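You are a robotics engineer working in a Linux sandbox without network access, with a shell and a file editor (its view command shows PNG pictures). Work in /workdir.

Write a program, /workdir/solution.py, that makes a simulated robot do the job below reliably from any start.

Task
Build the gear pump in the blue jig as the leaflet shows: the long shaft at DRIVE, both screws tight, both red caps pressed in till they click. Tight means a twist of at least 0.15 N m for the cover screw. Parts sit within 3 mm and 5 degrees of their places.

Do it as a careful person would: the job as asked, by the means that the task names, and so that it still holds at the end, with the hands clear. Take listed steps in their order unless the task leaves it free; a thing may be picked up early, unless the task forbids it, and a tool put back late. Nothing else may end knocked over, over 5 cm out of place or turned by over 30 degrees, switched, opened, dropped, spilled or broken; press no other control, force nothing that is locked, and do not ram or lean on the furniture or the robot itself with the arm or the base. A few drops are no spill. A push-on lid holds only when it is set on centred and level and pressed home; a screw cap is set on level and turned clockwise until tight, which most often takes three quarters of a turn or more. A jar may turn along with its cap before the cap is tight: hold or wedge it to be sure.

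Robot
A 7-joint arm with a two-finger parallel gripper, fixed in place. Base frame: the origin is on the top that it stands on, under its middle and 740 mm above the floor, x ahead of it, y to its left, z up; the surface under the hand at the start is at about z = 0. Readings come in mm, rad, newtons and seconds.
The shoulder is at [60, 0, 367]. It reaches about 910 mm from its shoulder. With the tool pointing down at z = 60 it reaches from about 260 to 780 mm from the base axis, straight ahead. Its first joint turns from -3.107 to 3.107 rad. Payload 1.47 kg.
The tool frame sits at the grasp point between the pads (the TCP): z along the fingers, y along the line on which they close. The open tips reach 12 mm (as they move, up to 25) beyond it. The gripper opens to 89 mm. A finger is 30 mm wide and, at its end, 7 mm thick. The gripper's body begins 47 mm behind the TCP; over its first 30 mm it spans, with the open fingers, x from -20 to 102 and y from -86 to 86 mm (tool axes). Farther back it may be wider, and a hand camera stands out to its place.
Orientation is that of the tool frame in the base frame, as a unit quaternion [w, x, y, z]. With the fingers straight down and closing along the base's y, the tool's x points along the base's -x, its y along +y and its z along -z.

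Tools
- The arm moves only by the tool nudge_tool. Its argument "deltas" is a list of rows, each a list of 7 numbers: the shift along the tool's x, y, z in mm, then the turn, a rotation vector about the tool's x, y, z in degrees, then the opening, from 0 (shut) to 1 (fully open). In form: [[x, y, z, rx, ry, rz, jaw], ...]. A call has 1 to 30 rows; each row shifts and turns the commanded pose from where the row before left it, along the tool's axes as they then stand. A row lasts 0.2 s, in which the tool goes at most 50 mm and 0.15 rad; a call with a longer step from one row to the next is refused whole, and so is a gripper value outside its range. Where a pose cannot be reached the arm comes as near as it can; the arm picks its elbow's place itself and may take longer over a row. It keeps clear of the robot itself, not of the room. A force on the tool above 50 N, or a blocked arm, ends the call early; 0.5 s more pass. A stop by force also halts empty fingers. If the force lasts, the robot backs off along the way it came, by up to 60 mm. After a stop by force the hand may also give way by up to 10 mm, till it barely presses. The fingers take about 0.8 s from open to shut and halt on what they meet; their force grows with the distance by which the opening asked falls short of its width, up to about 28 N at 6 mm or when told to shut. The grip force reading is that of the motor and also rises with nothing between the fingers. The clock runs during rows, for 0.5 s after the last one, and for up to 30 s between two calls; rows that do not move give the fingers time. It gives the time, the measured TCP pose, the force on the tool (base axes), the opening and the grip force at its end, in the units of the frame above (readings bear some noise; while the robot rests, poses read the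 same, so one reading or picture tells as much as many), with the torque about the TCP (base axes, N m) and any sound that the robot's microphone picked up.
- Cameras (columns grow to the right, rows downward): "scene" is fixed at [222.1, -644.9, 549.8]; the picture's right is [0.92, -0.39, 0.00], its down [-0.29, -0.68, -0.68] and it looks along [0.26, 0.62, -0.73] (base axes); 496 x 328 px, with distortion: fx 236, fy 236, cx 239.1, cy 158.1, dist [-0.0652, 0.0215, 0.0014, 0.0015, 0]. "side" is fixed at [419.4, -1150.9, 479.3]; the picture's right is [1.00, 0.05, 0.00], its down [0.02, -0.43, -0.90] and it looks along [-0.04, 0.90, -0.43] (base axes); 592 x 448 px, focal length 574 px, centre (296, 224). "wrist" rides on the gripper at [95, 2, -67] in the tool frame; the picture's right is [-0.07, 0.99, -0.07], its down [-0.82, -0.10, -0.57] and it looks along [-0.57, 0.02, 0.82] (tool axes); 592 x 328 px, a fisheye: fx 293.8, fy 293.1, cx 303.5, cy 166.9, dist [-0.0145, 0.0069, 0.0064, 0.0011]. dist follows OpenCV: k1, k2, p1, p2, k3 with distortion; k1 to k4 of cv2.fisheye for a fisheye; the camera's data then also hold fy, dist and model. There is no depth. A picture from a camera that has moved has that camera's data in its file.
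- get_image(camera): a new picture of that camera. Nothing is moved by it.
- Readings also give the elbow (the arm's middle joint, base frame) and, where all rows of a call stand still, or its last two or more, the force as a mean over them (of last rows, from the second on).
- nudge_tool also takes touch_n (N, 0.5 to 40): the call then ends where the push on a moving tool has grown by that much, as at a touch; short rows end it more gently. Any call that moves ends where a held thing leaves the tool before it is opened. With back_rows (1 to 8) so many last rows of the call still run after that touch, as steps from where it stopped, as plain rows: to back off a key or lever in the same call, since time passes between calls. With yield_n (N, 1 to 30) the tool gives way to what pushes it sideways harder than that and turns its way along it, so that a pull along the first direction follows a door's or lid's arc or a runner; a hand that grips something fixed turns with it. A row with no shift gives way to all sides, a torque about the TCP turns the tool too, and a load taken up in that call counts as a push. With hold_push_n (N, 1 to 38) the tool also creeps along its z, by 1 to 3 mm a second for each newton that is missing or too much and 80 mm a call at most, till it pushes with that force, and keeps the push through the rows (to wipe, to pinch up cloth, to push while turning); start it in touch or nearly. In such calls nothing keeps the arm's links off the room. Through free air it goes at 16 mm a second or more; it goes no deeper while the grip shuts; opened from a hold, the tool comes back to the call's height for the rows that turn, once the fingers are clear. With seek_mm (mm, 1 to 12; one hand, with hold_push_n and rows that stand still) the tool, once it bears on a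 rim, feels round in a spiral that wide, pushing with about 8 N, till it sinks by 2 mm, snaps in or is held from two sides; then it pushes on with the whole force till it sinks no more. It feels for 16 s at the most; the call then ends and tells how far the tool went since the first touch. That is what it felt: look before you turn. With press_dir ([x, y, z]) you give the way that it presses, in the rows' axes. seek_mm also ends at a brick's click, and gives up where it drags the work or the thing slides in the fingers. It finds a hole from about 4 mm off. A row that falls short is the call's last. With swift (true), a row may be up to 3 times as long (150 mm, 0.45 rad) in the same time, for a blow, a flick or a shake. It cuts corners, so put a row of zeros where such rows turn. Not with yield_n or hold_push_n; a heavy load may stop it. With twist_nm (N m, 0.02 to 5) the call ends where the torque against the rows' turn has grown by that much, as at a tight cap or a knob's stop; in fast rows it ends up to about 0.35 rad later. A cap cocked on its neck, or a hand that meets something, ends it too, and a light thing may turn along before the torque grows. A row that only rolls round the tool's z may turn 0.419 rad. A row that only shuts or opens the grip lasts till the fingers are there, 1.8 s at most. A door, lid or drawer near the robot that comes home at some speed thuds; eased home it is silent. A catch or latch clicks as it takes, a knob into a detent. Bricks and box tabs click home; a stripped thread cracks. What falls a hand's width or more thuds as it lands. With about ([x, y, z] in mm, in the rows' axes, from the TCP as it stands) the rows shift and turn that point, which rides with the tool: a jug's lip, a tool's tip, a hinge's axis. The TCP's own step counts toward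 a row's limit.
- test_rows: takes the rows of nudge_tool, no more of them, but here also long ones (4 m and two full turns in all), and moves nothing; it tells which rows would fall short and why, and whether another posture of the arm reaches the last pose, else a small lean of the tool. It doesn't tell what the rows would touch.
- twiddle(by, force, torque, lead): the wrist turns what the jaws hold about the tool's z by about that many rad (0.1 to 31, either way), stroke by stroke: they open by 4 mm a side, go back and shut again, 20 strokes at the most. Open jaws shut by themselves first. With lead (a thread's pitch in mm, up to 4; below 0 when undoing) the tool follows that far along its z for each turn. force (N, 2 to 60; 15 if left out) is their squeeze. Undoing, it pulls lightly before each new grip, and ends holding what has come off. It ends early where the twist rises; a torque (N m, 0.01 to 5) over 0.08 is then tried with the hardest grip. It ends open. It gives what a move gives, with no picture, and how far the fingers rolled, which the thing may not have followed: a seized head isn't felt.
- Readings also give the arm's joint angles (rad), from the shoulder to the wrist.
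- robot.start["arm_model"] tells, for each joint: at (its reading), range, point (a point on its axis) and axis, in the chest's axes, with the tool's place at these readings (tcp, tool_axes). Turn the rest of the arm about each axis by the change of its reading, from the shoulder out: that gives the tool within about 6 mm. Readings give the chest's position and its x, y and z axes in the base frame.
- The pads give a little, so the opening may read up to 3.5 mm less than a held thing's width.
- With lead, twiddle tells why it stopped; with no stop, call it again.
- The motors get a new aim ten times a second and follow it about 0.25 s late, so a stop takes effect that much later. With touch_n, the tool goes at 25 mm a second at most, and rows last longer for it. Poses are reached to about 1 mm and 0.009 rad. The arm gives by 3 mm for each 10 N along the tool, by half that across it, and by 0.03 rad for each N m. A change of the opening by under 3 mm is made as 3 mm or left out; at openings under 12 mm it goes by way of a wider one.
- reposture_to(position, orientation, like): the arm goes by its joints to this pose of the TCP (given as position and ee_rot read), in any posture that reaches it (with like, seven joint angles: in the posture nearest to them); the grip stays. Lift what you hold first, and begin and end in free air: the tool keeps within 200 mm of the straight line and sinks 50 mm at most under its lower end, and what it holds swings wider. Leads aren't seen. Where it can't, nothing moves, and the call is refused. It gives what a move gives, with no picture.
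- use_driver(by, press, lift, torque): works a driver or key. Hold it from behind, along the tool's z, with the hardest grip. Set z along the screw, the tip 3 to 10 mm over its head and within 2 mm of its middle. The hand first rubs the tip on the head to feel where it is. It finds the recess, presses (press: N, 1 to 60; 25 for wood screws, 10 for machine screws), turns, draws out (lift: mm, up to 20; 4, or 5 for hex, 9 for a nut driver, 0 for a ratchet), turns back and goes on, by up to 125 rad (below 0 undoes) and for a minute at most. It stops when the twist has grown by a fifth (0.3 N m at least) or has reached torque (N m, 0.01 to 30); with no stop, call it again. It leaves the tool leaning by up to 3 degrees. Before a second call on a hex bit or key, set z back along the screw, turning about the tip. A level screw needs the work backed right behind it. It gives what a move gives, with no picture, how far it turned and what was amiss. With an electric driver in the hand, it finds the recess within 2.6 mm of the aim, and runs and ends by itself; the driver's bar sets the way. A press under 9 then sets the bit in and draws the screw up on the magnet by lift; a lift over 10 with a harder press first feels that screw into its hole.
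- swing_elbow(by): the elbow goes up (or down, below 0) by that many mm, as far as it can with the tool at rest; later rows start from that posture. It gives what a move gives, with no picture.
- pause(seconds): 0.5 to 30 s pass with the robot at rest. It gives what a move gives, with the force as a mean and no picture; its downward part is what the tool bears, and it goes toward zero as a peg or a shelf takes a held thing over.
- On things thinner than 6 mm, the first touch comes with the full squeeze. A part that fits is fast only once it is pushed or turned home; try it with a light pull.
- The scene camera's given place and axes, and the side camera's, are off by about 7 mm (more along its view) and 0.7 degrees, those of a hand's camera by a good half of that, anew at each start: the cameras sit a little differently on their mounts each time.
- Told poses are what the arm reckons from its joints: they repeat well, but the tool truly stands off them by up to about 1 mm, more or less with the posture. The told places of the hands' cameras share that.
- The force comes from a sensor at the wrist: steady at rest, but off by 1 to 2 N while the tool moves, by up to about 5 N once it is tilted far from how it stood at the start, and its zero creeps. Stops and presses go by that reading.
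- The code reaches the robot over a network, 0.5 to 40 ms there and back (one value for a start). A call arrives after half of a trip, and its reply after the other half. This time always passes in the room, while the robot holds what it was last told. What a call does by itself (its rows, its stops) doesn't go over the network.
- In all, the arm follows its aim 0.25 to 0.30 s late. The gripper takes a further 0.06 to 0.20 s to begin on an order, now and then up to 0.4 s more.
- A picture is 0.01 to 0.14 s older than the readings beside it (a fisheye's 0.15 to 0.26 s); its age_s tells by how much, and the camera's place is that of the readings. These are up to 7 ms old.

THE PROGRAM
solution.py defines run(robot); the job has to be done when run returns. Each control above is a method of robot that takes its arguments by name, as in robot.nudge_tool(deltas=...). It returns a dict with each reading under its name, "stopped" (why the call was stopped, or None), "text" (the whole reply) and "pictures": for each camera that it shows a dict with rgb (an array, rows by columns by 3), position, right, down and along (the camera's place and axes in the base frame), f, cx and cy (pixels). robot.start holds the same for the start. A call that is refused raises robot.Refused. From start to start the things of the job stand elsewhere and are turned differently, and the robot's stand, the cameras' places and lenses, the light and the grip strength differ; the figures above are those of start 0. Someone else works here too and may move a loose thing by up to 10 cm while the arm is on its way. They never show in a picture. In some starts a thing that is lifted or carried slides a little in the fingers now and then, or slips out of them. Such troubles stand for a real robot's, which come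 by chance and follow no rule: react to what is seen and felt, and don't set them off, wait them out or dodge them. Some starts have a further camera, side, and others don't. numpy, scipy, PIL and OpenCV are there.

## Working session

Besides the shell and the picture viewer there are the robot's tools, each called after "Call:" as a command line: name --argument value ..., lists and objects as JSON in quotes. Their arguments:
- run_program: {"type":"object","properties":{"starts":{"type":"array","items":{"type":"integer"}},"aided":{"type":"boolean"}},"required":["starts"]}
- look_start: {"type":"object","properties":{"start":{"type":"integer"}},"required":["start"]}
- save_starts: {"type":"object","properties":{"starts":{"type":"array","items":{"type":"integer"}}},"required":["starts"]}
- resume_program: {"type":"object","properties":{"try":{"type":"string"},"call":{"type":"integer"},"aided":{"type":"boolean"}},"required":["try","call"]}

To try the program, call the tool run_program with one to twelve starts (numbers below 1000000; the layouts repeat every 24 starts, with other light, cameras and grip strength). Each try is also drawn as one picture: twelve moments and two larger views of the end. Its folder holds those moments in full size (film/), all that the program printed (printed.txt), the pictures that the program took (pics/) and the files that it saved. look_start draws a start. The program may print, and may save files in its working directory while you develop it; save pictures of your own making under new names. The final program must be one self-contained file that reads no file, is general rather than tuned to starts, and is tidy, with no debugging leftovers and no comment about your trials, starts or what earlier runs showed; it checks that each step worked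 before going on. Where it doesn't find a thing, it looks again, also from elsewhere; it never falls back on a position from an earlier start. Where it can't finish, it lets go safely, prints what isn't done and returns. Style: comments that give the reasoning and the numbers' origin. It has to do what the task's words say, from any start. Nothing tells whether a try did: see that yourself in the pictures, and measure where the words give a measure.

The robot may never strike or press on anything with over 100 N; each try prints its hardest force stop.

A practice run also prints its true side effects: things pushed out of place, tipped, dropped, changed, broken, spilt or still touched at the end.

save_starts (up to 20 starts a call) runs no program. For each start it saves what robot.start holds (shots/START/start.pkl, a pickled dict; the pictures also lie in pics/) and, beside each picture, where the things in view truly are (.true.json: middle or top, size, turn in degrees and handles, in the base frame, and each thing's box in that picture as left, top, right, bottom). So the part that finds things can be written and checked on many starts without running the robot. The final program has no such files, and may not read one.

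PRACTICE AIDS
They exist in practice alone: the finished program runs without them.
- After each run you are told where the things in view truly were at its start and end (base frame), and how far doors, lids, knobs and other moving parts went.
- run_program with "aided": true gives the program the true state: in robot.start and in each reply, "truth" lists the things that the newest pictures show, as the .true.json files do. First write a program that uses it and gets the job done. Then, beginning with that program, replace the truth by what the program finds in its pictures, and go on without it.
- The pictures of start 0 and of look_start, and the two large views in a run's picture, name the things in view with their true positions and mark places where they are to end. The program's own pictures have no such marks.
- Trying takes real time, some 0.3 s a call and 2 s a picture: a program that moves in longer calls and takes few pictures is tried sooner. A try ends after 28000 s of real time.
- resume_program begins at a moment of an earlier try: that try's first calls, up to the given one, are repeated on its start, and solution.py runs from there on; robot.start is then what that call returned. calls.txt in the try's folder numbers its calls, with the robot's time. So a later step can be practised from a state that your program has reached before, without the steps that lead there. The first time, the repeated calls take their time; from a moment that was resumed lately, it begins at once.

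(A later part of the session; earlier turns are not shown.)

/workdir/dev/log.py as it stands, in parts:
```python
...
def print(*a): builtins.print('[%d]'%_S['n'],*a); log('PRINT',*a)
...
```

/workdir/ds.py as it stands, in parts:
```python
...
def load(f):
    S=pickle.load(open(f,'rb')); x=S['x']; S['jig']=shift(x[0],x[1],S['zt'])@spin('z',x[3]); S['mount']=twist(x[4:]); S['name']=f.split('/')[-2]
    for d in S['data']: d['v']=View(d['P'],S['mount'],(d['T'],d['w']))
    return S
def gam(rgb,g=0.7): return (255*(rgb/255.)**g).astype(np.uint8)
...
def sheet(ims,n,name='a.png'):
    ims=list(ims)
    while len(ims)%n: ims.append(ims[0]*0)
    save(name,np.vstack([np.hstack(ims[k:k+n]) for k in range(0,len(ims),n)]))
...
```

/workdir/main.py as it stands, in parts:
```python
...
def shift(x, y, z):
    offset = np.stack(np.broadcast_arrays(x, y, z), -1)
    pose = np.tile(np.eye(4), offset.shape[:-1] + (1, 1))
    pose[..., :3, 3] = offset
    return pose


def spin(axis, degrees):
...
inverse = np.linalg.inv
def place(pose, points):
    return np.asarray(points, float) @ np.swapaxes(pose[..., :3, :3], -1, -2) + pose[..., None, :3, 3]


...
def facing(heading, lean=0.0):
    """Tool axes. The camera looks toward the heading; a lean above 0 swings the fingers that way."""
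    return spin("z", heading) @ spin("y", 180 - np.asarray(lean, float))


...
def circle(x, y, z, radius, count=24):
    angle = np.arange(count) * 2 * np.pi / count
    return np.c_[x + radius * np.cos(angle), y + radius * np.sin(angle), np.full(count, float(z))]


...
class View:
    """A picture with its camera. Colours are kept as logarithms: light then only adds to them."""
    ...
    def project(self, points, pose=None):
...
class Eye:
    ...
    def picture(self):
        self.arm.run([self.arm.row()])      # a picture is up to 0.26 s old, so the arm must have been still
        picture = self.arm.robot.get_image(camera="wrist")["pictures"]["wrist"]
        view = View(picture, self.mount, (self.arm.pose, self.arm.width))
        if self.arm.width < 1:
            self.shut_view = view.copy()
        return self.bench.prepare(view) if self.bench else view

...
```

```bash
cd /workdir && cat dev/log.py dev/xb.py dev/x2.py build.py ed.py ev lg rl.py t4.py t6.py
```

```text
import pickle, time, sys, traceback, builtins
np.set_printoptions(precision=1, suppress=True, linewidth=200)
_L=open('log.txt','w'); _D=[]; _S=dict(n=0,t=0,job=None,truth=None)
def log(*a): builtins.print('%4d %6.1f'%(_S['n'],_S['t']),*a,file=_L,flush=True)
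def print(*a): builtins.print('[%d]'%_S['n'],*a); log('PRINT',*a)
def who():
    f=sys._getframe(2); out=[]
    while f:
        n=f.f_code.co_name
        if n not in('run','call','<lambda>','persist','build','wrapped','_run','<module>','do','<listcomp>','<genexpr>') and 'solution' in f.f_code.co_filename: out.append(n)
        f=f.f_back
    return '/'.join(out[::-1])
class Spy:
    def __init__(s,r): s.r=r; s.start=r.start; s.Refused=r.Refused
    def __getattr__(s,name):
        def call(**kw):
            _S['n']+=1; w=who()
            try: o=getattr(s.r,name)(**kw)
            except s.r.Refused as e: log('  ',w,name,'REFUSED',str(e)[:150]); raise
            _S['t']=o.get('time') or _S['t']; job=_S['job']; B=job and job.bench
            if name=='get_image':
                P=dict(o['pictures']['wrist']); P['png']=cv2.imencode('.png',P.pop('rgb'))[1]
                pickle.dump(dict(n=_S['n'],tag=w,P=P,T=job.arm.pose,w=job.arm.width,truth=o.get('truth'),mount=job.eye.mount,q=job.arm.posture,
                    bench=B and dict(jig=B.jig,racks=B.racks,pump=B.pump,leaflet=B.leaflet,parts=[(p.kind.name,p.seen and (p.seen.pose,p.seen.spot,p.seen.tilt,p.seen.floor),p.seat) for p in B.parts]),
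                    held=job.hand.part and (job.hand.part.kind.name,tuple(job.hand.move)[:-1]+(job.hand.move.step and STEPS.index(job.hand.move.step),))),open('pics.pkl','ab')); log('  ',w,'PIC')
            else:
                p=np.array(o['position']); p=point(inverse(B.jig),*p) if B else p
                log('  ',w,p,'F',np.array(o['contact_force']),'Tz %.2f w %.1f'%(o['wrist_torque'][2],o['width']),o.get('stopped') or '',*[l for l in o['text'].splitlines() if 'heard' in l])
            return o
        return call
def hook(cls,name,fn):
    old=getattr(cls,name)
    def wrapped(self,*a,**k):
        t=time.process_time(); pre=fn(self,*a,**k); next(pre); r=old(self,*a,**k)
        try: pre.send((r,time.process_time()-t))
        except StopIteration: pass
        return r
    setattr(cls,name,wrapped)
def JP(p): return point(inverse(_S['job'].bench.jig),*p)
def h(self,robot): _S['job']=self; self.eye=type('E',(),dict(bench=None)); yield
hook(Job,'__init__',h)
def h(self,views,parts,*a):
    r,t=yield
    log('RECOGNISE %d views %.0fs'%(len(views),t),'; '.join('%s %s'%(p.kind.name,'%s T%.0f ev%.1f'%(JP(p.seen.middle),p.seen.tilt,p.seen.evidence) if p.seen else 'LOST') for p in parts))
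hook(Bench,'recognise',h)
def h(self,part,step):
    m,t=yield; a,b=m.pose@m.grip,m.goal@m.grip; jy=heading_of(self.bench.jig)
    log('MOVE %s %.0fs seat=%s pick h%.0f l%.0f place h%.0f l%.0f w%.1f open%.1f short%.1f'%(part.kind.name,t,m.step and m.step.seat,wrap(heading_of(a)-jy),lean_of(a),wrap(heading_of(b)-jy),lean_of(b),m.width,m.opening,m.short),'top in tool',point(inverse(m.grip),z=part.kind.length),JP(point(m.goal)))
hook(Job,'choose_move',h)
def h(self,view):
    g=self.move.grip; yield; n=self.move.grip; k=self.part.kind
    log('GRIP',k.name,'tip moved',point(inverse(n))-point(inverse(g)),'rot',untwist(inverse(n)@g)[3:],'q %.2f'%rate([view.tinted(k.material)],InHand(k,self.arm.pose,n,10),self.arm.pose@inverse(n))[0])
hook(Hand,'check_grip',h)
def h(self,views):
    sl=self.top_slab(); s=Sighting(views,sl.kind,self.pump@sl.seat,reaches=(6,3,1.5)); r,t=yield
    log('PUMP',r,untwist(inverse(self.jig)@s.fitted@inverse(sl.seat))[[0,1,2,5]],'slid',untwist(inverse(self.jig)@s.pose@inverse(sl.seat))[:2],'q %.2f'%s.quality)
hook(Bench,'find_pump',h)
def h(self,part,step): r,t=yield; log('TAMP',part.kind.name,'%.1f'%r)
hook(Job,'tamp',h)
def h(self,goal,depth,step): n=_S['n']; yield; log('LOWERED',step.kind.name,'calls',_S['n']-n,'off',untwist(inverse(goal@self.move.grip)@self.arm.pose))
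hook(Hand,'lower',h)
_run=run
def run(robot):
    pickle.dump({k:v for k,v in robot.start.items()},open('start.pkl','wb'))
    try: _run(Spy(robot))
    except Exception: print(''.join(l for l in traceback.format_exc().splitlines(True) if '^^' not in l and '~~' not in l)[-700:])
import pickle
np.set_printoptions(precision=2, suppress=True, linewidth=200)
class RS:
    def __init__(s,r):
        s.r=r; s.start=pickle.load(open('/workdir/runs/022_start0/start.pkl','rb')); s.Refused=r.Refused
    def __getattr__(s,n):
        def c(**k):
            o=getattr(s.r,n)(**k)
            if n!='get_image': s.o=o
            return o
        return c
def setup(robot):
    global r,job,a,B
    r=RS(robot); job=Job(r); a=job.arm; a.take(robot.start); a.opening=a.width if robot.start['finger_force']<10 else 0
    d=pickle.load(open('/workdir/v/b0.pkl','rb')); b=d['bench']; B=job.eye.bench=Bench(b['jig'],b['leaflet']); B.racks=b['racks']; job.eye.mount=d['mount']
    for p,(n,s,seat) in zip(B.parts,b['parts']): p.seat=seat
def rep(t,tip=(0,0,0)): print(t,point(inverse(B.jig)@a.pose,*tip),'h %.1f l %.1f'%(wrap(heading_of(a.pose)-heading_of(B.jig)),lean_of(a.pose)),'F',a.force,'T',a.torque,'w %.1f t %.0f'%(a.width,r.o['time']),a.stopped[:45],r.o['text'].split('stops so far')[-1].split('\n')[1:] if 'stops so far' in r.o['text'] else r.o['text'].split('chest axes')[-1].split('\n')[1:])
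def pic(n):
    v=job.eye.picture(); pickle.dump(dict(P=v.picture,T=a.pose,w=a.width,mount=job.eye.mount),open(n+'.pkl','wb')); return v
def run(robot):
    setup(robot); a.move(raised(a.pose,100))
    grip=shift(0,0,107)@facing(180,-9)@shift(0,0,-14); key=B.racks@shift(310,75,-6); tip=point(inverse(grip))
    a.travel(B.room(),raised(key@grip,40),40); a.settle(raised(key@grip,40)); a.feel(key@grip,5); a.jaws(0); rep('grip',tip)
    a.move(raised(a.pose,60),step=12); a.load=np.array([tip]); a.move(raised(a.pose,50)); pic('held')
    seat=B.jig@shift(33,-16,61)
    a.move(raised(seat@grip,45),raised(seat@grip,4)); a.settle(raised(seat@grip,4)); pic('over')
    ax=inverse(grip)[:3,2]*-1; best=None
    for dx,dy in [(0,0),(-1.5,0),(1.5,0),(0,-1.5),(0,1.5),(-3,0),(3,0),(0,5)]:
        g=seat@shift(dx,dy,0)@grip; a.move(raised(a.pose,3),raised(g,4)); a.settle(raised(g,4)); a.feel(raised(g,-7),2); rep('touch %.1f %.1f'%(dx,dy),tip)
        if dy==5: break
        a.ease(-a.give([0,0,6])); rep('   press',tip)
        a.run([a.row((0,0,0,*ax*7))]*10,about=tip.tolist(),twist_nm=.2); rep('   turn',tip)
        a.move(raised(a.pose,8),step=5)
import glob,sys
src=''.join(open(f).read() for f in sorted(glob.glob('/workdir/src/[0-9]*.py'))).rstrip()+'\n'
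open('/workdir/main.py','w').write(src)
if len(sys.argv)>1:
    open('/workdir/solution.py','w').write(src+(''.join('\n\n'+open(f).read() for f in sys.argv[1:] if f!='final')))
import glob
def sub(p,a,b,end=None):
    p=glob.glob('/workdir/src/%02d*'%p)[0] if isinstance(p,int) else p
    s=open(p).read(); assert s.count(a)==1,(p,a,s.count(a))
    if end: i=s.index(a); j=s.index(end,i+len(a)) if end!='EOF' else len(s); s=s[:i]+b+s[j:]
    else: s=s.replace(a,b)
    open(p,'w').write(s)
#!/bin/bash
# events of a run: ev RUN [from to]
awk -v a=${2:-0} -v b=${3:-99999} '$1>=a&&$1<=b&&$3~/^[A-Z]/' runs/$1/log.txt | sed -E 's/  +/ /g; s/\[ /[/g; s/ \]/]/g; s/ top in tool//' | cut -c1-${W:-150}
#!/bin/bash
awk -v a=$2 -v b=$3 '$1>=a&&$1<=b' runs/$1/log.txt | grep -v "picture \[" | sed -E 's/  +/ /g; s/\[ /[/g; s/ \]/]/g; s/\/move//; s/\/visit//;s/insert\/lower/L/' | cut -c1-${W:-150}
from ds import *
import sys,time
KINDS={k.name:k for k in NAMES.values()}
def pics(run):
    f=open(glob.glob('/workdir/runs/%s/pics.pkl'%run)[0],'rb'); out={}
    while True:
        try: d=pickle.load(f)
        except Exception: break
        out[d['n']]=d
    return out
def bench(d):
    b=d['bench']; B=Bench(b['jig'],b['leaflet']); B.racks,B.pump=b['racks'],b['pump']
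    for p,(n,s,seat) in zip(B.parts,b['parts']):
        p.seat=seat
        if s:
            p.seen=Sighting.__new__(Sighting); p.seen.kind=p.kind; p.seen.pose,p.seen.spot,p.seen.tilt,p.seen.floor=s; p.where=p.seen.middle
    return B
def view(d,B=None):
    P=dict(d['P'],rgb=cv2.imdecode(d['P']['png'],1)); v=View(P,d['mount'],(d['T'],d['w']))
    return (B or bench(d)).prepare(v) if d['bench'] else v
def job_at(run,d):
    class R: pass
    r=R(); r.start=pickle.load(open(glob.glob('/workdir/runs/%s/start.pkl'%run)[0],'rb')); job=Job(r)
    job.eye.bench=bench(d); job.eye.mount=d['mount']; job.arm.pose=d['T']; job.arm.posture=d['q']; job.arm.width=d['w']; return job
def overlay(d,k=1):
    v=view(d); im=cv2.resize(gam(v.picture['rgb']),None,fx=k,fy=k,interpolation=cv2.INTER_CUBIC)
    if d['bench']:
        B=bench(d); L=[(p.kind,p.seen.pose if p.seen else B.pump@p.seat) for p in B.parts if p.seen or (p.seat is not None and (p is B.top_slab() or p.seat[2,3]+p.kind.length>=B.top_slab().seat[2,3]+17))]
        if d['held']: L.append((KINDS[d['held'][0]],d['T']@inverse(d['held'][1][1])))
        for kind,pose in L:
            e=kind.edges(point(inverse(pose),*v.eye)); px=v.project(place(pose,e[:,:3]))
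            for p,s in zip((px+.5)*k-.5,v.shows(px)): cv2.circle(im,tuple(np.round(p*16).astype(int).tolist()),7,(0,255,255) if s else (255,0,255),-1,cv2.LINE_AA,4)
    cv2.putText(im,str(d['n']),(2,14),0,.5,(255,255,0),1); return im
if __name__=='__main__':
    D=pics(sys.argv[1]); ns=[int(n) for n in sys.argv[2:]]
    sheet([overlay(D[n],2 if len(ns)==1 else 1) for n in ns],min(2,len(ns)))
from t6 import *
for k in sys.argv[1:]:
    S,job,B=mk(int(k)); jy=heading_of(B.jig); print(S['name'])
    for step in STEPS:
        ps=[p for p in B.parts if p.kind is step.kind and p.seen]
        if not ps: print(step.kind.name,'lost'); continue
        part=ps[0]
        for k in range(3):
            t=time.time()
            try: m=job.choose_move(part,step)
            except Setback as e: print('  ',step.kind.name,e,time.time()-t,point(inverse(B.jig)@part.seen.pose)); break
            a,b=m.pose@m.grip,m.goal@m.grip
            if time.time()-t>3 or abs(lean_of(a))+abs(lean_of(b))>1 or m.opening-m.width<9 or len(sys.argv)==2:
              print('   %s %.0fs seat=%s pick h%.0f l%.0f place h%.0f l%.0f w%.1f open%.1f short%.1f'%(part.kind.name,time.time()-t,m.step and m.step.seat,wrap(heading_of(a)-jy),lean_of(a),wrap(heading_of(b)-jy),lean_of(b),m.width,m.opening,m.short),point(inverse(m.grip),z=part.kind.length),point(inverse(B.jig)@m.goal) if not m.step else '')
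            if m.step is step: break
            part.seen.pose=m.goal
        part.seen=None; part.seat=shift(*step.seat)
from ds import *
import time,sys,os
class R: pass
def mk(k):
    f=SETS[k]; S=load(f); table=raised(S['jig'],-10)
    r=R(); r.start=dict(S['start'],pictures={'wrist':S['data'][0]['P']}); job=Job(r)
    c='/workdir/v/bench%d.pkl'%k
    if os.path.exists(c):
        L,ps=pickle.load(open(c,'rb')); B=job.eye.bench=Bench(S['jig'],L)
        for p,d in zip(B.parts,ps):
            if d: p.seen=Sighting.__new__(Sighting); p.seen.__dict__.update(d); p.seen.kind=p.kind
    else:
        B=job.eye.bench=Bench(S['jig'],find_leaflet([d['v'] for d in S['data'][:6]],table)[0])
        V=[B.prepare(d['v']) for d in S['data'] if d['tag']=='survey' or 'screw' in d['tag']]
        B.recognise(V,B.parts,table@shift(70,0,0),420,300)
        pickle.dump((B.leaflet,[p.seen and {a:b for a,b in p.seen.__dict__.items() if a!='kind'} for p in B.parts]),open(c,'wb'))
    return S,job,B
if __name__=='__main__':
    S,job,B=mk(10); jy=heading_of(B.jig)
    for step in STEPS:
        part=[p for p in B.parts if p.kind is step.kind and p.seat is None][0]
        part.seen=None
        if step.kind in(IDLER_GEAR,CAP,SCREW):
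            P=Planner(job.arm,B.room()); w=2*step.kind.sections[-1,2]
            print(step.kind.name,step.seat)
            for h in range(-180,180,10):
                row=[]
                for x in (-10,-8,-4,0,4,8,10):
                    t=B.pump@shift(*step.seat)@shift(0,0,step.kind.length-8+step.proud)@facing(h)@shift(-x,0,-tip_reach(w))
                    row.append('%5.1f/%5.1f'%(P.finger_room(t,w,1.6),P.finger_room(t,w+RELEASE,1.6)))
                if h<0: print(h,*row)
        part.seat=shift(*step.seat)
```

```bash
cd /workdir && cat ds.py tools.py | head -90; ls shots; python3 - <<'E'
import json,glob,numpy as np
f=glob.glob('/workdir/shots/0/pics/*.true.json'); print(f)
d=json.load(open(f[0])); 
for t in (d if isinstance(d,list) else d.get('things',d)): print(str(t)[:260])
E
```

```text
import pickle,glob,numpy as np,cv2
from main import *
np.set_printoptions(precision=2, suppress=True, linewidth=160)
SETS=sorted(glob.glob('/workdir/runs/01[89]_start*/set.pkl')+glob.glob('/workdir/runs/02[0]_start*/set.pkl'))
def load(f):
    S=pickle.load(open(f,'rb')); x=S['x']; S['jig']=shift(x[0],x[1],S['zt'])@spin('z',x[3]); S['mount']=twist(x[4:]); S['name']=f.split('/')[-2]
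    for d in S['data']: d['v']=View(d['P'],S['mount'],(d['T'],d['w']))
    return S
def gam(rgb,g=0.7): return (255*(rgb/255.)**g).astype(np.uint8)
def save(name,rgb): cv2.imwrite('/workdir/v/'+name,np.ascontiguousarray(rgb[...,::-1]))

def draw(v,kind,pose,size=160,extra=None):
    e=kind.edges(point(inverse(pose),*v.eye)); px=v.project(place(pose,e[:,:3])); c=(px.min(0)+px.max(0))/2; r=np.ptp(px,axis=0).max()/2*1.15+5; k=size/2/r
    im=cv2.warpAffine(gam(v.picture['rgb']),np.array([[k,0,size/2-k*c[0]],[0,k,size/2-k*c[1]]]),(size,size),flags=cv2.INTER_CUBIC)
    for p,s in zip((px-c)*k+size/2,v.shows(px)): cv2.circle(im,tuple(np.round(p*16).astype(int).tolist()),10,(0,255,255) if s else (255,0,255),-1,cv2.LINE_AA,4)
    if extra: cv2.putText(im,extra,(2,11),0,.38,(255,255,0),1,cv2.LINE_AA)
    return im
def sheet(ims,n,name='a.png'):
    ims=list(ims)
    while len(ims)%n: ims.append(ims[0]*0)
    save(name,np.vstack([np.hstack(ims[k:k+n]) for k in range(0,len(ims),n)]))
NAMES={'pump end plate':END_PLATE,'pump housing':HOUSING,'pump cover':COVER,'drive gear':DRIVE_GEAR,'idler gear':IDLER_GEAR,'bearing bush':BUSH,'pump dowel':DOWEL,'cover screw':SCREW,'port cap':CAP}
import numpy as np, cv2, pickle, json
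from scipy.spatial.transform import Rotation as Rot
np.set_printoptions(precision=2, suppress=True, linewidth=160)
def proj(P,X):
    A=np.array([P['right'],P['down'],P['along']]); c=(np.asarray(X,float)-P['position'])@A.T
    x,y,z=c[...,0],c[...,1],c[...,2]; m=P.get('model')
    if m=='fisheye':
        r=np.hypot(x,y)+1e-9; t=np.arctan2(r,z); k=P['dist']; t2=t*t
        s=t*(1+t2*(k[0]+t2*(k[1]+t2*(k[2]+t2*k[3]))))/r; u,v=x*s,y*s
    else:
        u,v=x/z,y/z
        if m=='radial':
            k1,k2,p1,p2,k3=P['dist']; r2=u*u+v*v; s=1+r2*(k1+r2*(k2+r2*k3))
            u,v=u*s+2*p1*u*v+p2*(r2+2*u*u),v*s+p1*(r2+2*v*v)+2*p2*u*v
    return np.stack([P['cx']+P['f']*u,P['cy']+P.get('fy',P['f'])*v],-1)
def ortho(P,c,yaw,w,h,res=0.2,grid=10):
    a=np.radians(yaw); ex=np.array([np.cos(a),np.sin(a),0]); ey=np.array([-ex[1],ex[0],0])
    u=(np.arange(int(w/res))+.5)*res-w/2; v=h/2-(np.arange(int(h/res))+.5)*res
    X=np.array(c,float)+u[None,:,None]*ex+v[:,None,None]*ey
    q=proj(P,X).astype(np.float32)
    im=cv2.remap(np.ascontiguousarray(P['rgb'][:,:,::-1]),q[...,0],q[...,1],cv2.INTER_CUBIC)
    if grid:
        o=im.copy()
        for x in np.arange(-200,201,grid):
            col=(0,0,255) if x==0 else (0,255,255)
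            cv2.line(o,(int((x+w/2)/res),0),(int((x+w/2)/res),9999),col,1); cv2.line(o,(0,int((h/2-x)/res)),(9999,int((h/2-x)/res)),col,1)
        im=cv2.addWeighted(im,.75,o,.25,0)
    return im
def gam(im,g=0.6): return (255*(im/255.)**g).astype(np.uint8)
def L(run,n): 
    import glob
    return pickle.load(open(glob.glob(f'/workdir/runs/{run:03d}_*/{n}.pkl')[0],'rb'))
def corr(P,m=np.array([-1.14,0.05,0.25,0.01,0.3,-0.02])):
    Q=dict(P); A=np.array([P['right'],P['down'],P['along']])
    Q['position']=P['position']+m[:3]@A; A=Rot.from_rotvec(np.radians(m[3:6])).as_matrix()@A
    Q['right'],Q['down'],Q['along']=A; return Q
def view(run,n,curves=[],box=(220,150,400,328),k=4):
    from exp0 import tip
    d=L(run,n); P=corr(d['P']); im=gam(P['rgb'][:,:,::-1],.45)[box[1]:box[3],box[0]:box[2]]
    im=cv2.resize(im,None,fx=k,fy=k,interpolation=cv2.INTER_CUBIC); w=d['o']['width']; t=tip(w)
    curves=list(curves)+[np.array([[15,s*w/2,t-30],[15,s*w/2,t],[-15,s*w/2,t],[-15,s*w/2,t-30]]) for s in(-1,1)]
    for c in curves:
        q=(proj(P,d['p']+c@d['R'].T)-box[:2]+.5)*k-.5; cv2.polylines(im,[np.int32(q)],False,(0,255,255),1)
    return im
def circ(c,a,r):
    a=np.array(a,float); u=np.cross(a,[0,1,0]); u/=np.linalg.norm(u); v=np.cross(a,u); t=np.linspace(0,6.283,30)[:,None]; return c+r*(np.cos(t)*u+np.sin(t)*v)
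0
1
10
1000
1001
11
12
13
14
15
16
17
18
19
2
20
22
23
24
25
26
27
28
29
30
31
4
48
5
51
6
7
8
9
['/workdir/shots/0/pics/000_wrist.true.json', '/workdir/shots/0/pics/000_side.true.json', '/workdir/shots/0/pics/000_scene.true.json']
{'name': 'pump end plate', 'centre': [342.0, -153.0, 9.0], 'size': [92.0, 54.0, 18.0], 'yaw': 149.0, 'tilt': 0, 'foot_top_z': [0.0, 18.0], 'box': [270, -48, 346, 32]}
{'name': 'pump housing', 'centre': [196.0, -393.0, 9.0], 'size': [92.0, 54.0, 18.0], 'yaw': -89.0, 'tilt': 0, 'foot_top_z': [0.0, 18.0], 'box': [52, -117, 159, -33]}
{'name': 'drive gear', 'centre': [283.0, -495.0, 34.0], 'size': [30.0, 29.0, 68.0], 'yaw': 156.0, 'tilt': 0, 'foot_top_z': [0.0, 67.0], 'box': [23, -10, 70, 31]}
{'name': 'idler gear', 'centre': [419.0, -570.0, 27.0], 'size': [30.0, 29.0, 42.0], 'yaw': -46.0, 'tilt': 0, 'foot_top_z': [6.0, 47.0], 'box': [34, 95, 55, 119]}
{'name': 'pump cover', 'centre': [159.0, -193.0, 9.0], 'size': [92.0, 54.0, 18.0], 'yaw': -30.0, 'tilt': 0, 'foot_top_z': [0.0, 17.0], 'box': [217, -169, 296, -100]}
{'name': 'bearing bush', 'centre': [317.0, -226.0, 7.0], 'size': [18.0, 18.0, 14.0], 'yaw': 28.0, 'tilt': 0, 'foot_top_z': [0.0, 14.0], 'box': [233, -30, 252, -14]}
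{'name': 'pump dowel', 'centre': [435.0, -456.0, 25.0], 'size': [10.0, 10.0, 42.0], 'yaw': -46.0, 'tilt': 0, 'foot_top_z': [4.0, 46.0], 'box': [89, 96, 104, 111]}
{'name': 'bearing bush', 'centre': [330.0, -565.0, 7.0], 'size': [18.0, 18.0, 14.0], 'yaw': -9.0, 'tilt': 0, 'foot_top_z': [0.0, 14.0], 'box': [28, 42, 45, 59]}
{'name': 'pump dowel', 'centre': [466.0, -488.0, 25.0], 'size': [10.0, 10.0, 42.0], 'yaw': -46.0, 'tilt': 0, 'foot_top_z': [4.0, 46.0], 'box': [81, 119, 94, 133]}
{'name': 'cover screw', 'centre': [445.0, -400.0, 5.0], 'size': [13.0, 13.0, 48.0], 'yaw': -140.0, 'tilt': 85, 'foot_top_z': [-5.0, 15.0], 'box': [129, 78, 144, 113]}
{'name': 'cover screw', 'centre': [480.0, -621.0, 5.0], 'size': [13.0, 13.0, 48.0], 'yaw': 113.0, 'tilt': 85, 'foot_top_z': [-5.0, 15.0], 'box': [35, 125, 59, 147]}
{'name': 'port cap', 'centre': [425.0, -273.0, 8.0], 'size': [16.0, 16.0, 20.0], 'yaw': 129.0, 'tilt': 90, 'foot_top_z': [0.0, 16.0], 'box': [207, 58, 224, 77]}
{'name': 'port cap', 'centre': [525.0, -420.0, 18.0], 'size': [16.0, 16.0, 20.0], 'yaw': -46.0, 'tilt': 0, 'foot_top_z': [8.0, 28.0], 'box': [132, 144, 144, 158]}
{'name': 'leaflet', 'centre': [598.0, -152.0, 132.0], 'size': [420.0, 193.0, 265.0], 'yaw': -40.0, 'tilt': 0, 'foot_top_z': [0.0, 265.0], 'box': [212, 19, 550, 363]}
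{'name': 'yellow hex key', 'centre': [608.0, -500.0, 62.0], 'size': [72.0, 18.0, 116.0], 'yaw': -46.0, 'tilt': 0, 'foot_top_z': [4.0, 120.0], 'handles': [[608.0, -500.0, 110.0]], 'box': [86, 203, 118, 251]}
```

```bash
cd /workdir && ls runs/027_start0 runs/027_start0/pics; python3 - <<'E'
import pickle
s=pickle.load(open('/workdir/runs/022_start0/start.pkl','rb')); print(s['arm_model']['range'])
E
cat t8.py
```

```text
runs/027_start0:
calls.txt
film
film.png
held.pkl
over.pkl
pics
printed.txt
solution.py

runs/027_start0/pics:
358_wrist.json
358_wrist.png
363_wrist.json
363_wrist.png
[[-3.05433, 3.05433], [-2.02458, 2.05949], [-3.05433, 3.05433], [-0.05236, 3.15905], [-3.05433, 3.05433], [-1.65806, 3.10669], [-3.05433, 3.05433]]
from rl import *
d=pickle.load(open('v/b0.pkl','rb')); b=d['bench']
grip=shift(0,0,107)@facing(180,-9)@shift(0,0,-14); key=b['racks']@shift(310,75,-6)
pts=np.vstack([circle(0,0,0,3.2,8),block((-36,36),(-9,9),(107,107),18),block((-32,32),(-3.7,3.7),(116,116),8)])
out=[]
for n in ('pre','grip','held','over'):
    d=pickle.load(open('runs/026_start0/%s.pkl'%n,'rb')); v=View(d['P'],d['mount']); K=key if n=='pre' else d['T']@inverse(grip)
    k=3; im=cv2.resize(gam(v.picture['rgb']),None,fx=k,fy=k,interpolation=cv2.INTER_CUBIC)
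    for P,c in ((place(K,pts),(0,255,255)),(np.vstack([place(key,circle(0,0,46,4.5,10)),place(b['racks'],KEY_HOLDER),place(b['pump'],circle(33,-16,61,6.5,12))]),(255,0,255))):
        for p in (v.project(P)+.5)*k-.5: cv2.circle(im,tuple(np.round(p*16).astype(int).tolist()),12,c,-1,cv2.LINE_AA,4)
    out.append(im[60*k:,250*k:350*k])
sheet(out,4)
```

```bash
cd /workdir && python3 - <<'E'
import json,glob,numpy as np
for s in sorted(glob.glob('/workdir/shots/*'),key=lambda s:int(s.split('/')[-1])):
    T={}
    for f in glob.glob(s+'/pics/*.true.json'):
        d=json.load(open(f))
        for t in (d if isinstance(d,list) else d.get('things',d)): T[(t['name'],tuple(t['centre']))]=t
    k=[t for t in T.values() if 'key' in t['name']]
    dw=[t['yaw'] for t in T.values() if t['name'] in('pump dowel','cover screw') and t['tilt']==0 and t['foot_top_z'][0]>min(x['foot_top_z'][0] for x in T.values() if 'housing' in x['name'] or 'plate' in x['name'])+2]
    print(s.split('/')[-1],[(t['name'],t['centre'],t['yaw'],t['tilt'],round(np.hypot(t['centre'][0]-60,t['centre'][1]))) for t in k],dw[:1], sorted({t['name'] for t in T.values()}-{'pump end plate','pump housing','pump cover','drive gear','idler gear','bearing bush','pump dowel','cover screw','port cap','leaflet','yellow hex key'}))
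E
python3 - <<'E'
import cv2,numpy as np
a=[cv2.imread('/workdir/runs/027_start0/pics/%d_wrist.png'%n) for n in (358,363)]
cv2.imwrite('/workdir/v/a.png',cv2.resize(np.hstack([x[:,150:450] for x in a]),None,fx=2.2,fy=2.2,interpolation=cv2.INTER_CUBIC))
E
```

```text
0 [('yellow hex key', [608.0, -500.0, 62.0], -46.0, 0, 742)] [-46.0] []
1 [('yellow hex key', [779.0, 76.0, 54.0], 0.0, 0, 723)] [0.0] []
2 [] [-43.0] []
4 [('yellow hex key', [612.0, -519.0, 55.0], -49.0, 0, 758)] [-49.0] []
5 [] [-46.0] []
6 [('yellow hex key', [628.0, -460.0, 54.0], -44.0, 0, 731)] [-44.0] []
7 [] [2.0] []
8 [] [-47.0] []
9 [] [-40.0] []
10 [('yellow hex key', [592.0, -482.0, 55.0], -50.0, 0, 718)] [-50.0] []
11 [('yellow hex key', [590.0, -498.0, 56.0], -44.0, 0, 727)] [-44.0] []
12 [] [-46.0] []
13 [('yellow hex key', [604.0, -402.0, 56.0], -45.0, 0, 676)] [-45.0] []
14 [] [-51.0] []
15 [('yellow hex key', [595.0, -471.0, 54.0], -42.0, 0, 713)] [-42.0] []
16 [('yellow hex key', [645.0, -428.0, 56.0], -40.0, 0, 725)] [-40.0] []
17 [] [-39.0] []
18 [('yellow hex key', [611.0, -445.0, 56.0], -48.0, 0, 708)] [-48.0] []
19 [] [-49.0] []
20 [] [-41.0] []
22 [] [-51.0] []
23 [('yellow hex key', [640.0, -417.0, 56.0], -43.0, 0, 714)] [-43.0] []
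24 [('yellow hex key', [608.0, -500.0, 62.0], -46.0, 0, 742)] [-46.0] []
25 [('yellow hex key', [779.0, 76.0, 54.0], 0.0, 0, 723)] [0.0] []
26 [] [-43.0] []
27 [('yellow hex key', [246.0, 135.0, 53.0], 178.0, 0, 230)] [178.0] []
28 [] [-49.0] []
29 [] [-46.0] []
30 [('yellow hex key', [628.0, -460.0, 54.0], -44.0, 0, 731)] [-44.0] []
31 [] [2.0] []
48 [('yellow hex key', [608.0, -500.0, 62.0], -46.0, 0, 742)] [-46.0] []
51 [('yellow hex key', [246.0, 135.0, 53.0], 178.0, 0, 230)] [178.0] []
1000 [('yellow hex key', [645.0, -428.0, 56.0], -40.0, 0, 725)] [-40.0] []
1001 [] [-39.0] []
```

View /workdir/v/a.png

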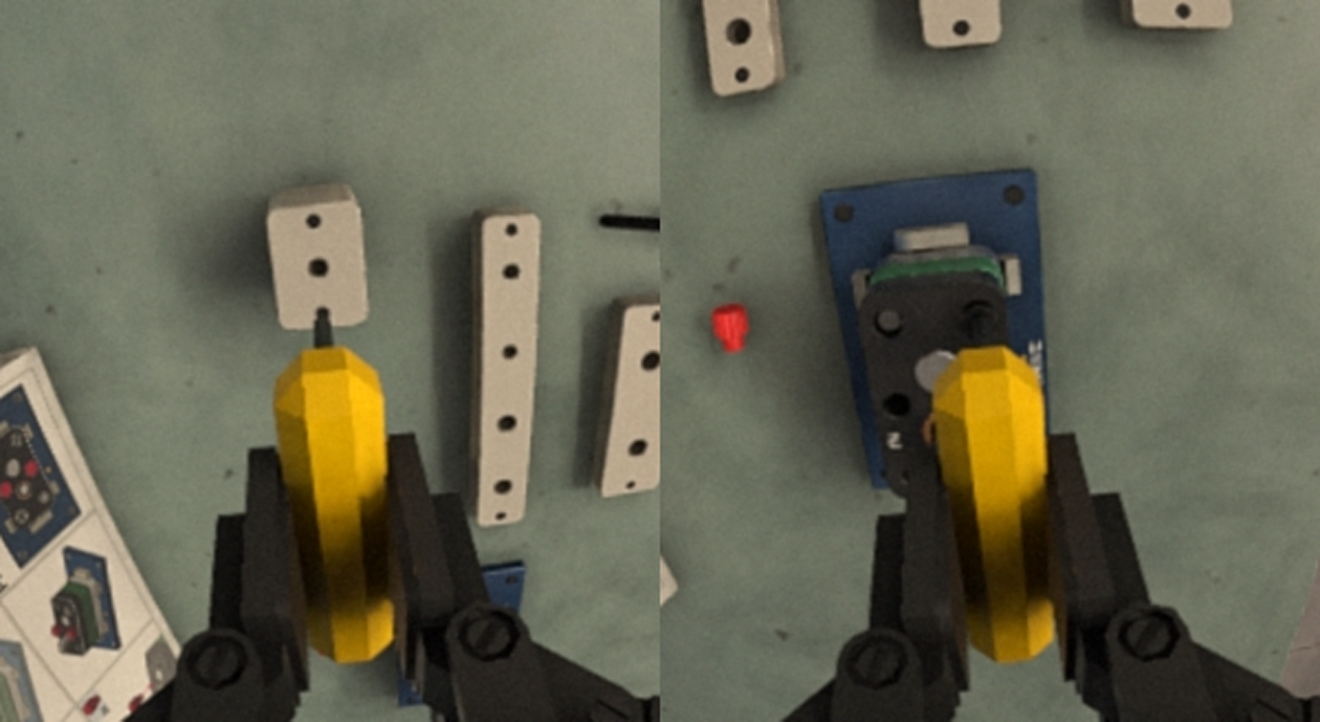

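```bash
cd /workdir && cat > t9.py <<'E'
from rl import *
d=pickle.load(open('v/b0.pkl','rb')); b=d['bench']
grip=shift(0,0,107)@facing(180,-9)@shift(0,0,-14); key=b['racks']@shift(310,75,-6)
def corners(prof,n=8,ph=22.5):
    return np.vstack([place(shift(s*x,0,107)@spin('y',90)@spin('z',ph),circle(0,0,0,r,n)) for x,r in prof for s in (-1,1)])
out=[]
for n in ('pre','held'):
    d=pickle.load(open('runs/026_start0/%s.pkl'%n,'rb')); v=View(d['P'],d['mount']); K=key if n=='pre' else d['T']@inverse(grip)
    k=5; im=cv2.resize(gam(v.picture['rgb']),None,fx=k,fy=k,interpolation=cv2.INTER_CUBIC)
    for p in (v.project(place(K,np.vstack([corners([(36,5.5),(32,9),(22,9.74)]),circle(0,0,0,3.2,6)])))+.5)*k-.5: cv2.circle(im,tuple(np.round(p*16).astype(int).tolist()),30,(0,0,255),-1,cv2.LINE_AA,4)
    out.append(im[110*k:320*k,250*k:350*k])
sheet(out,2)
E
python3 t9.py
```

```text
(no output)
```

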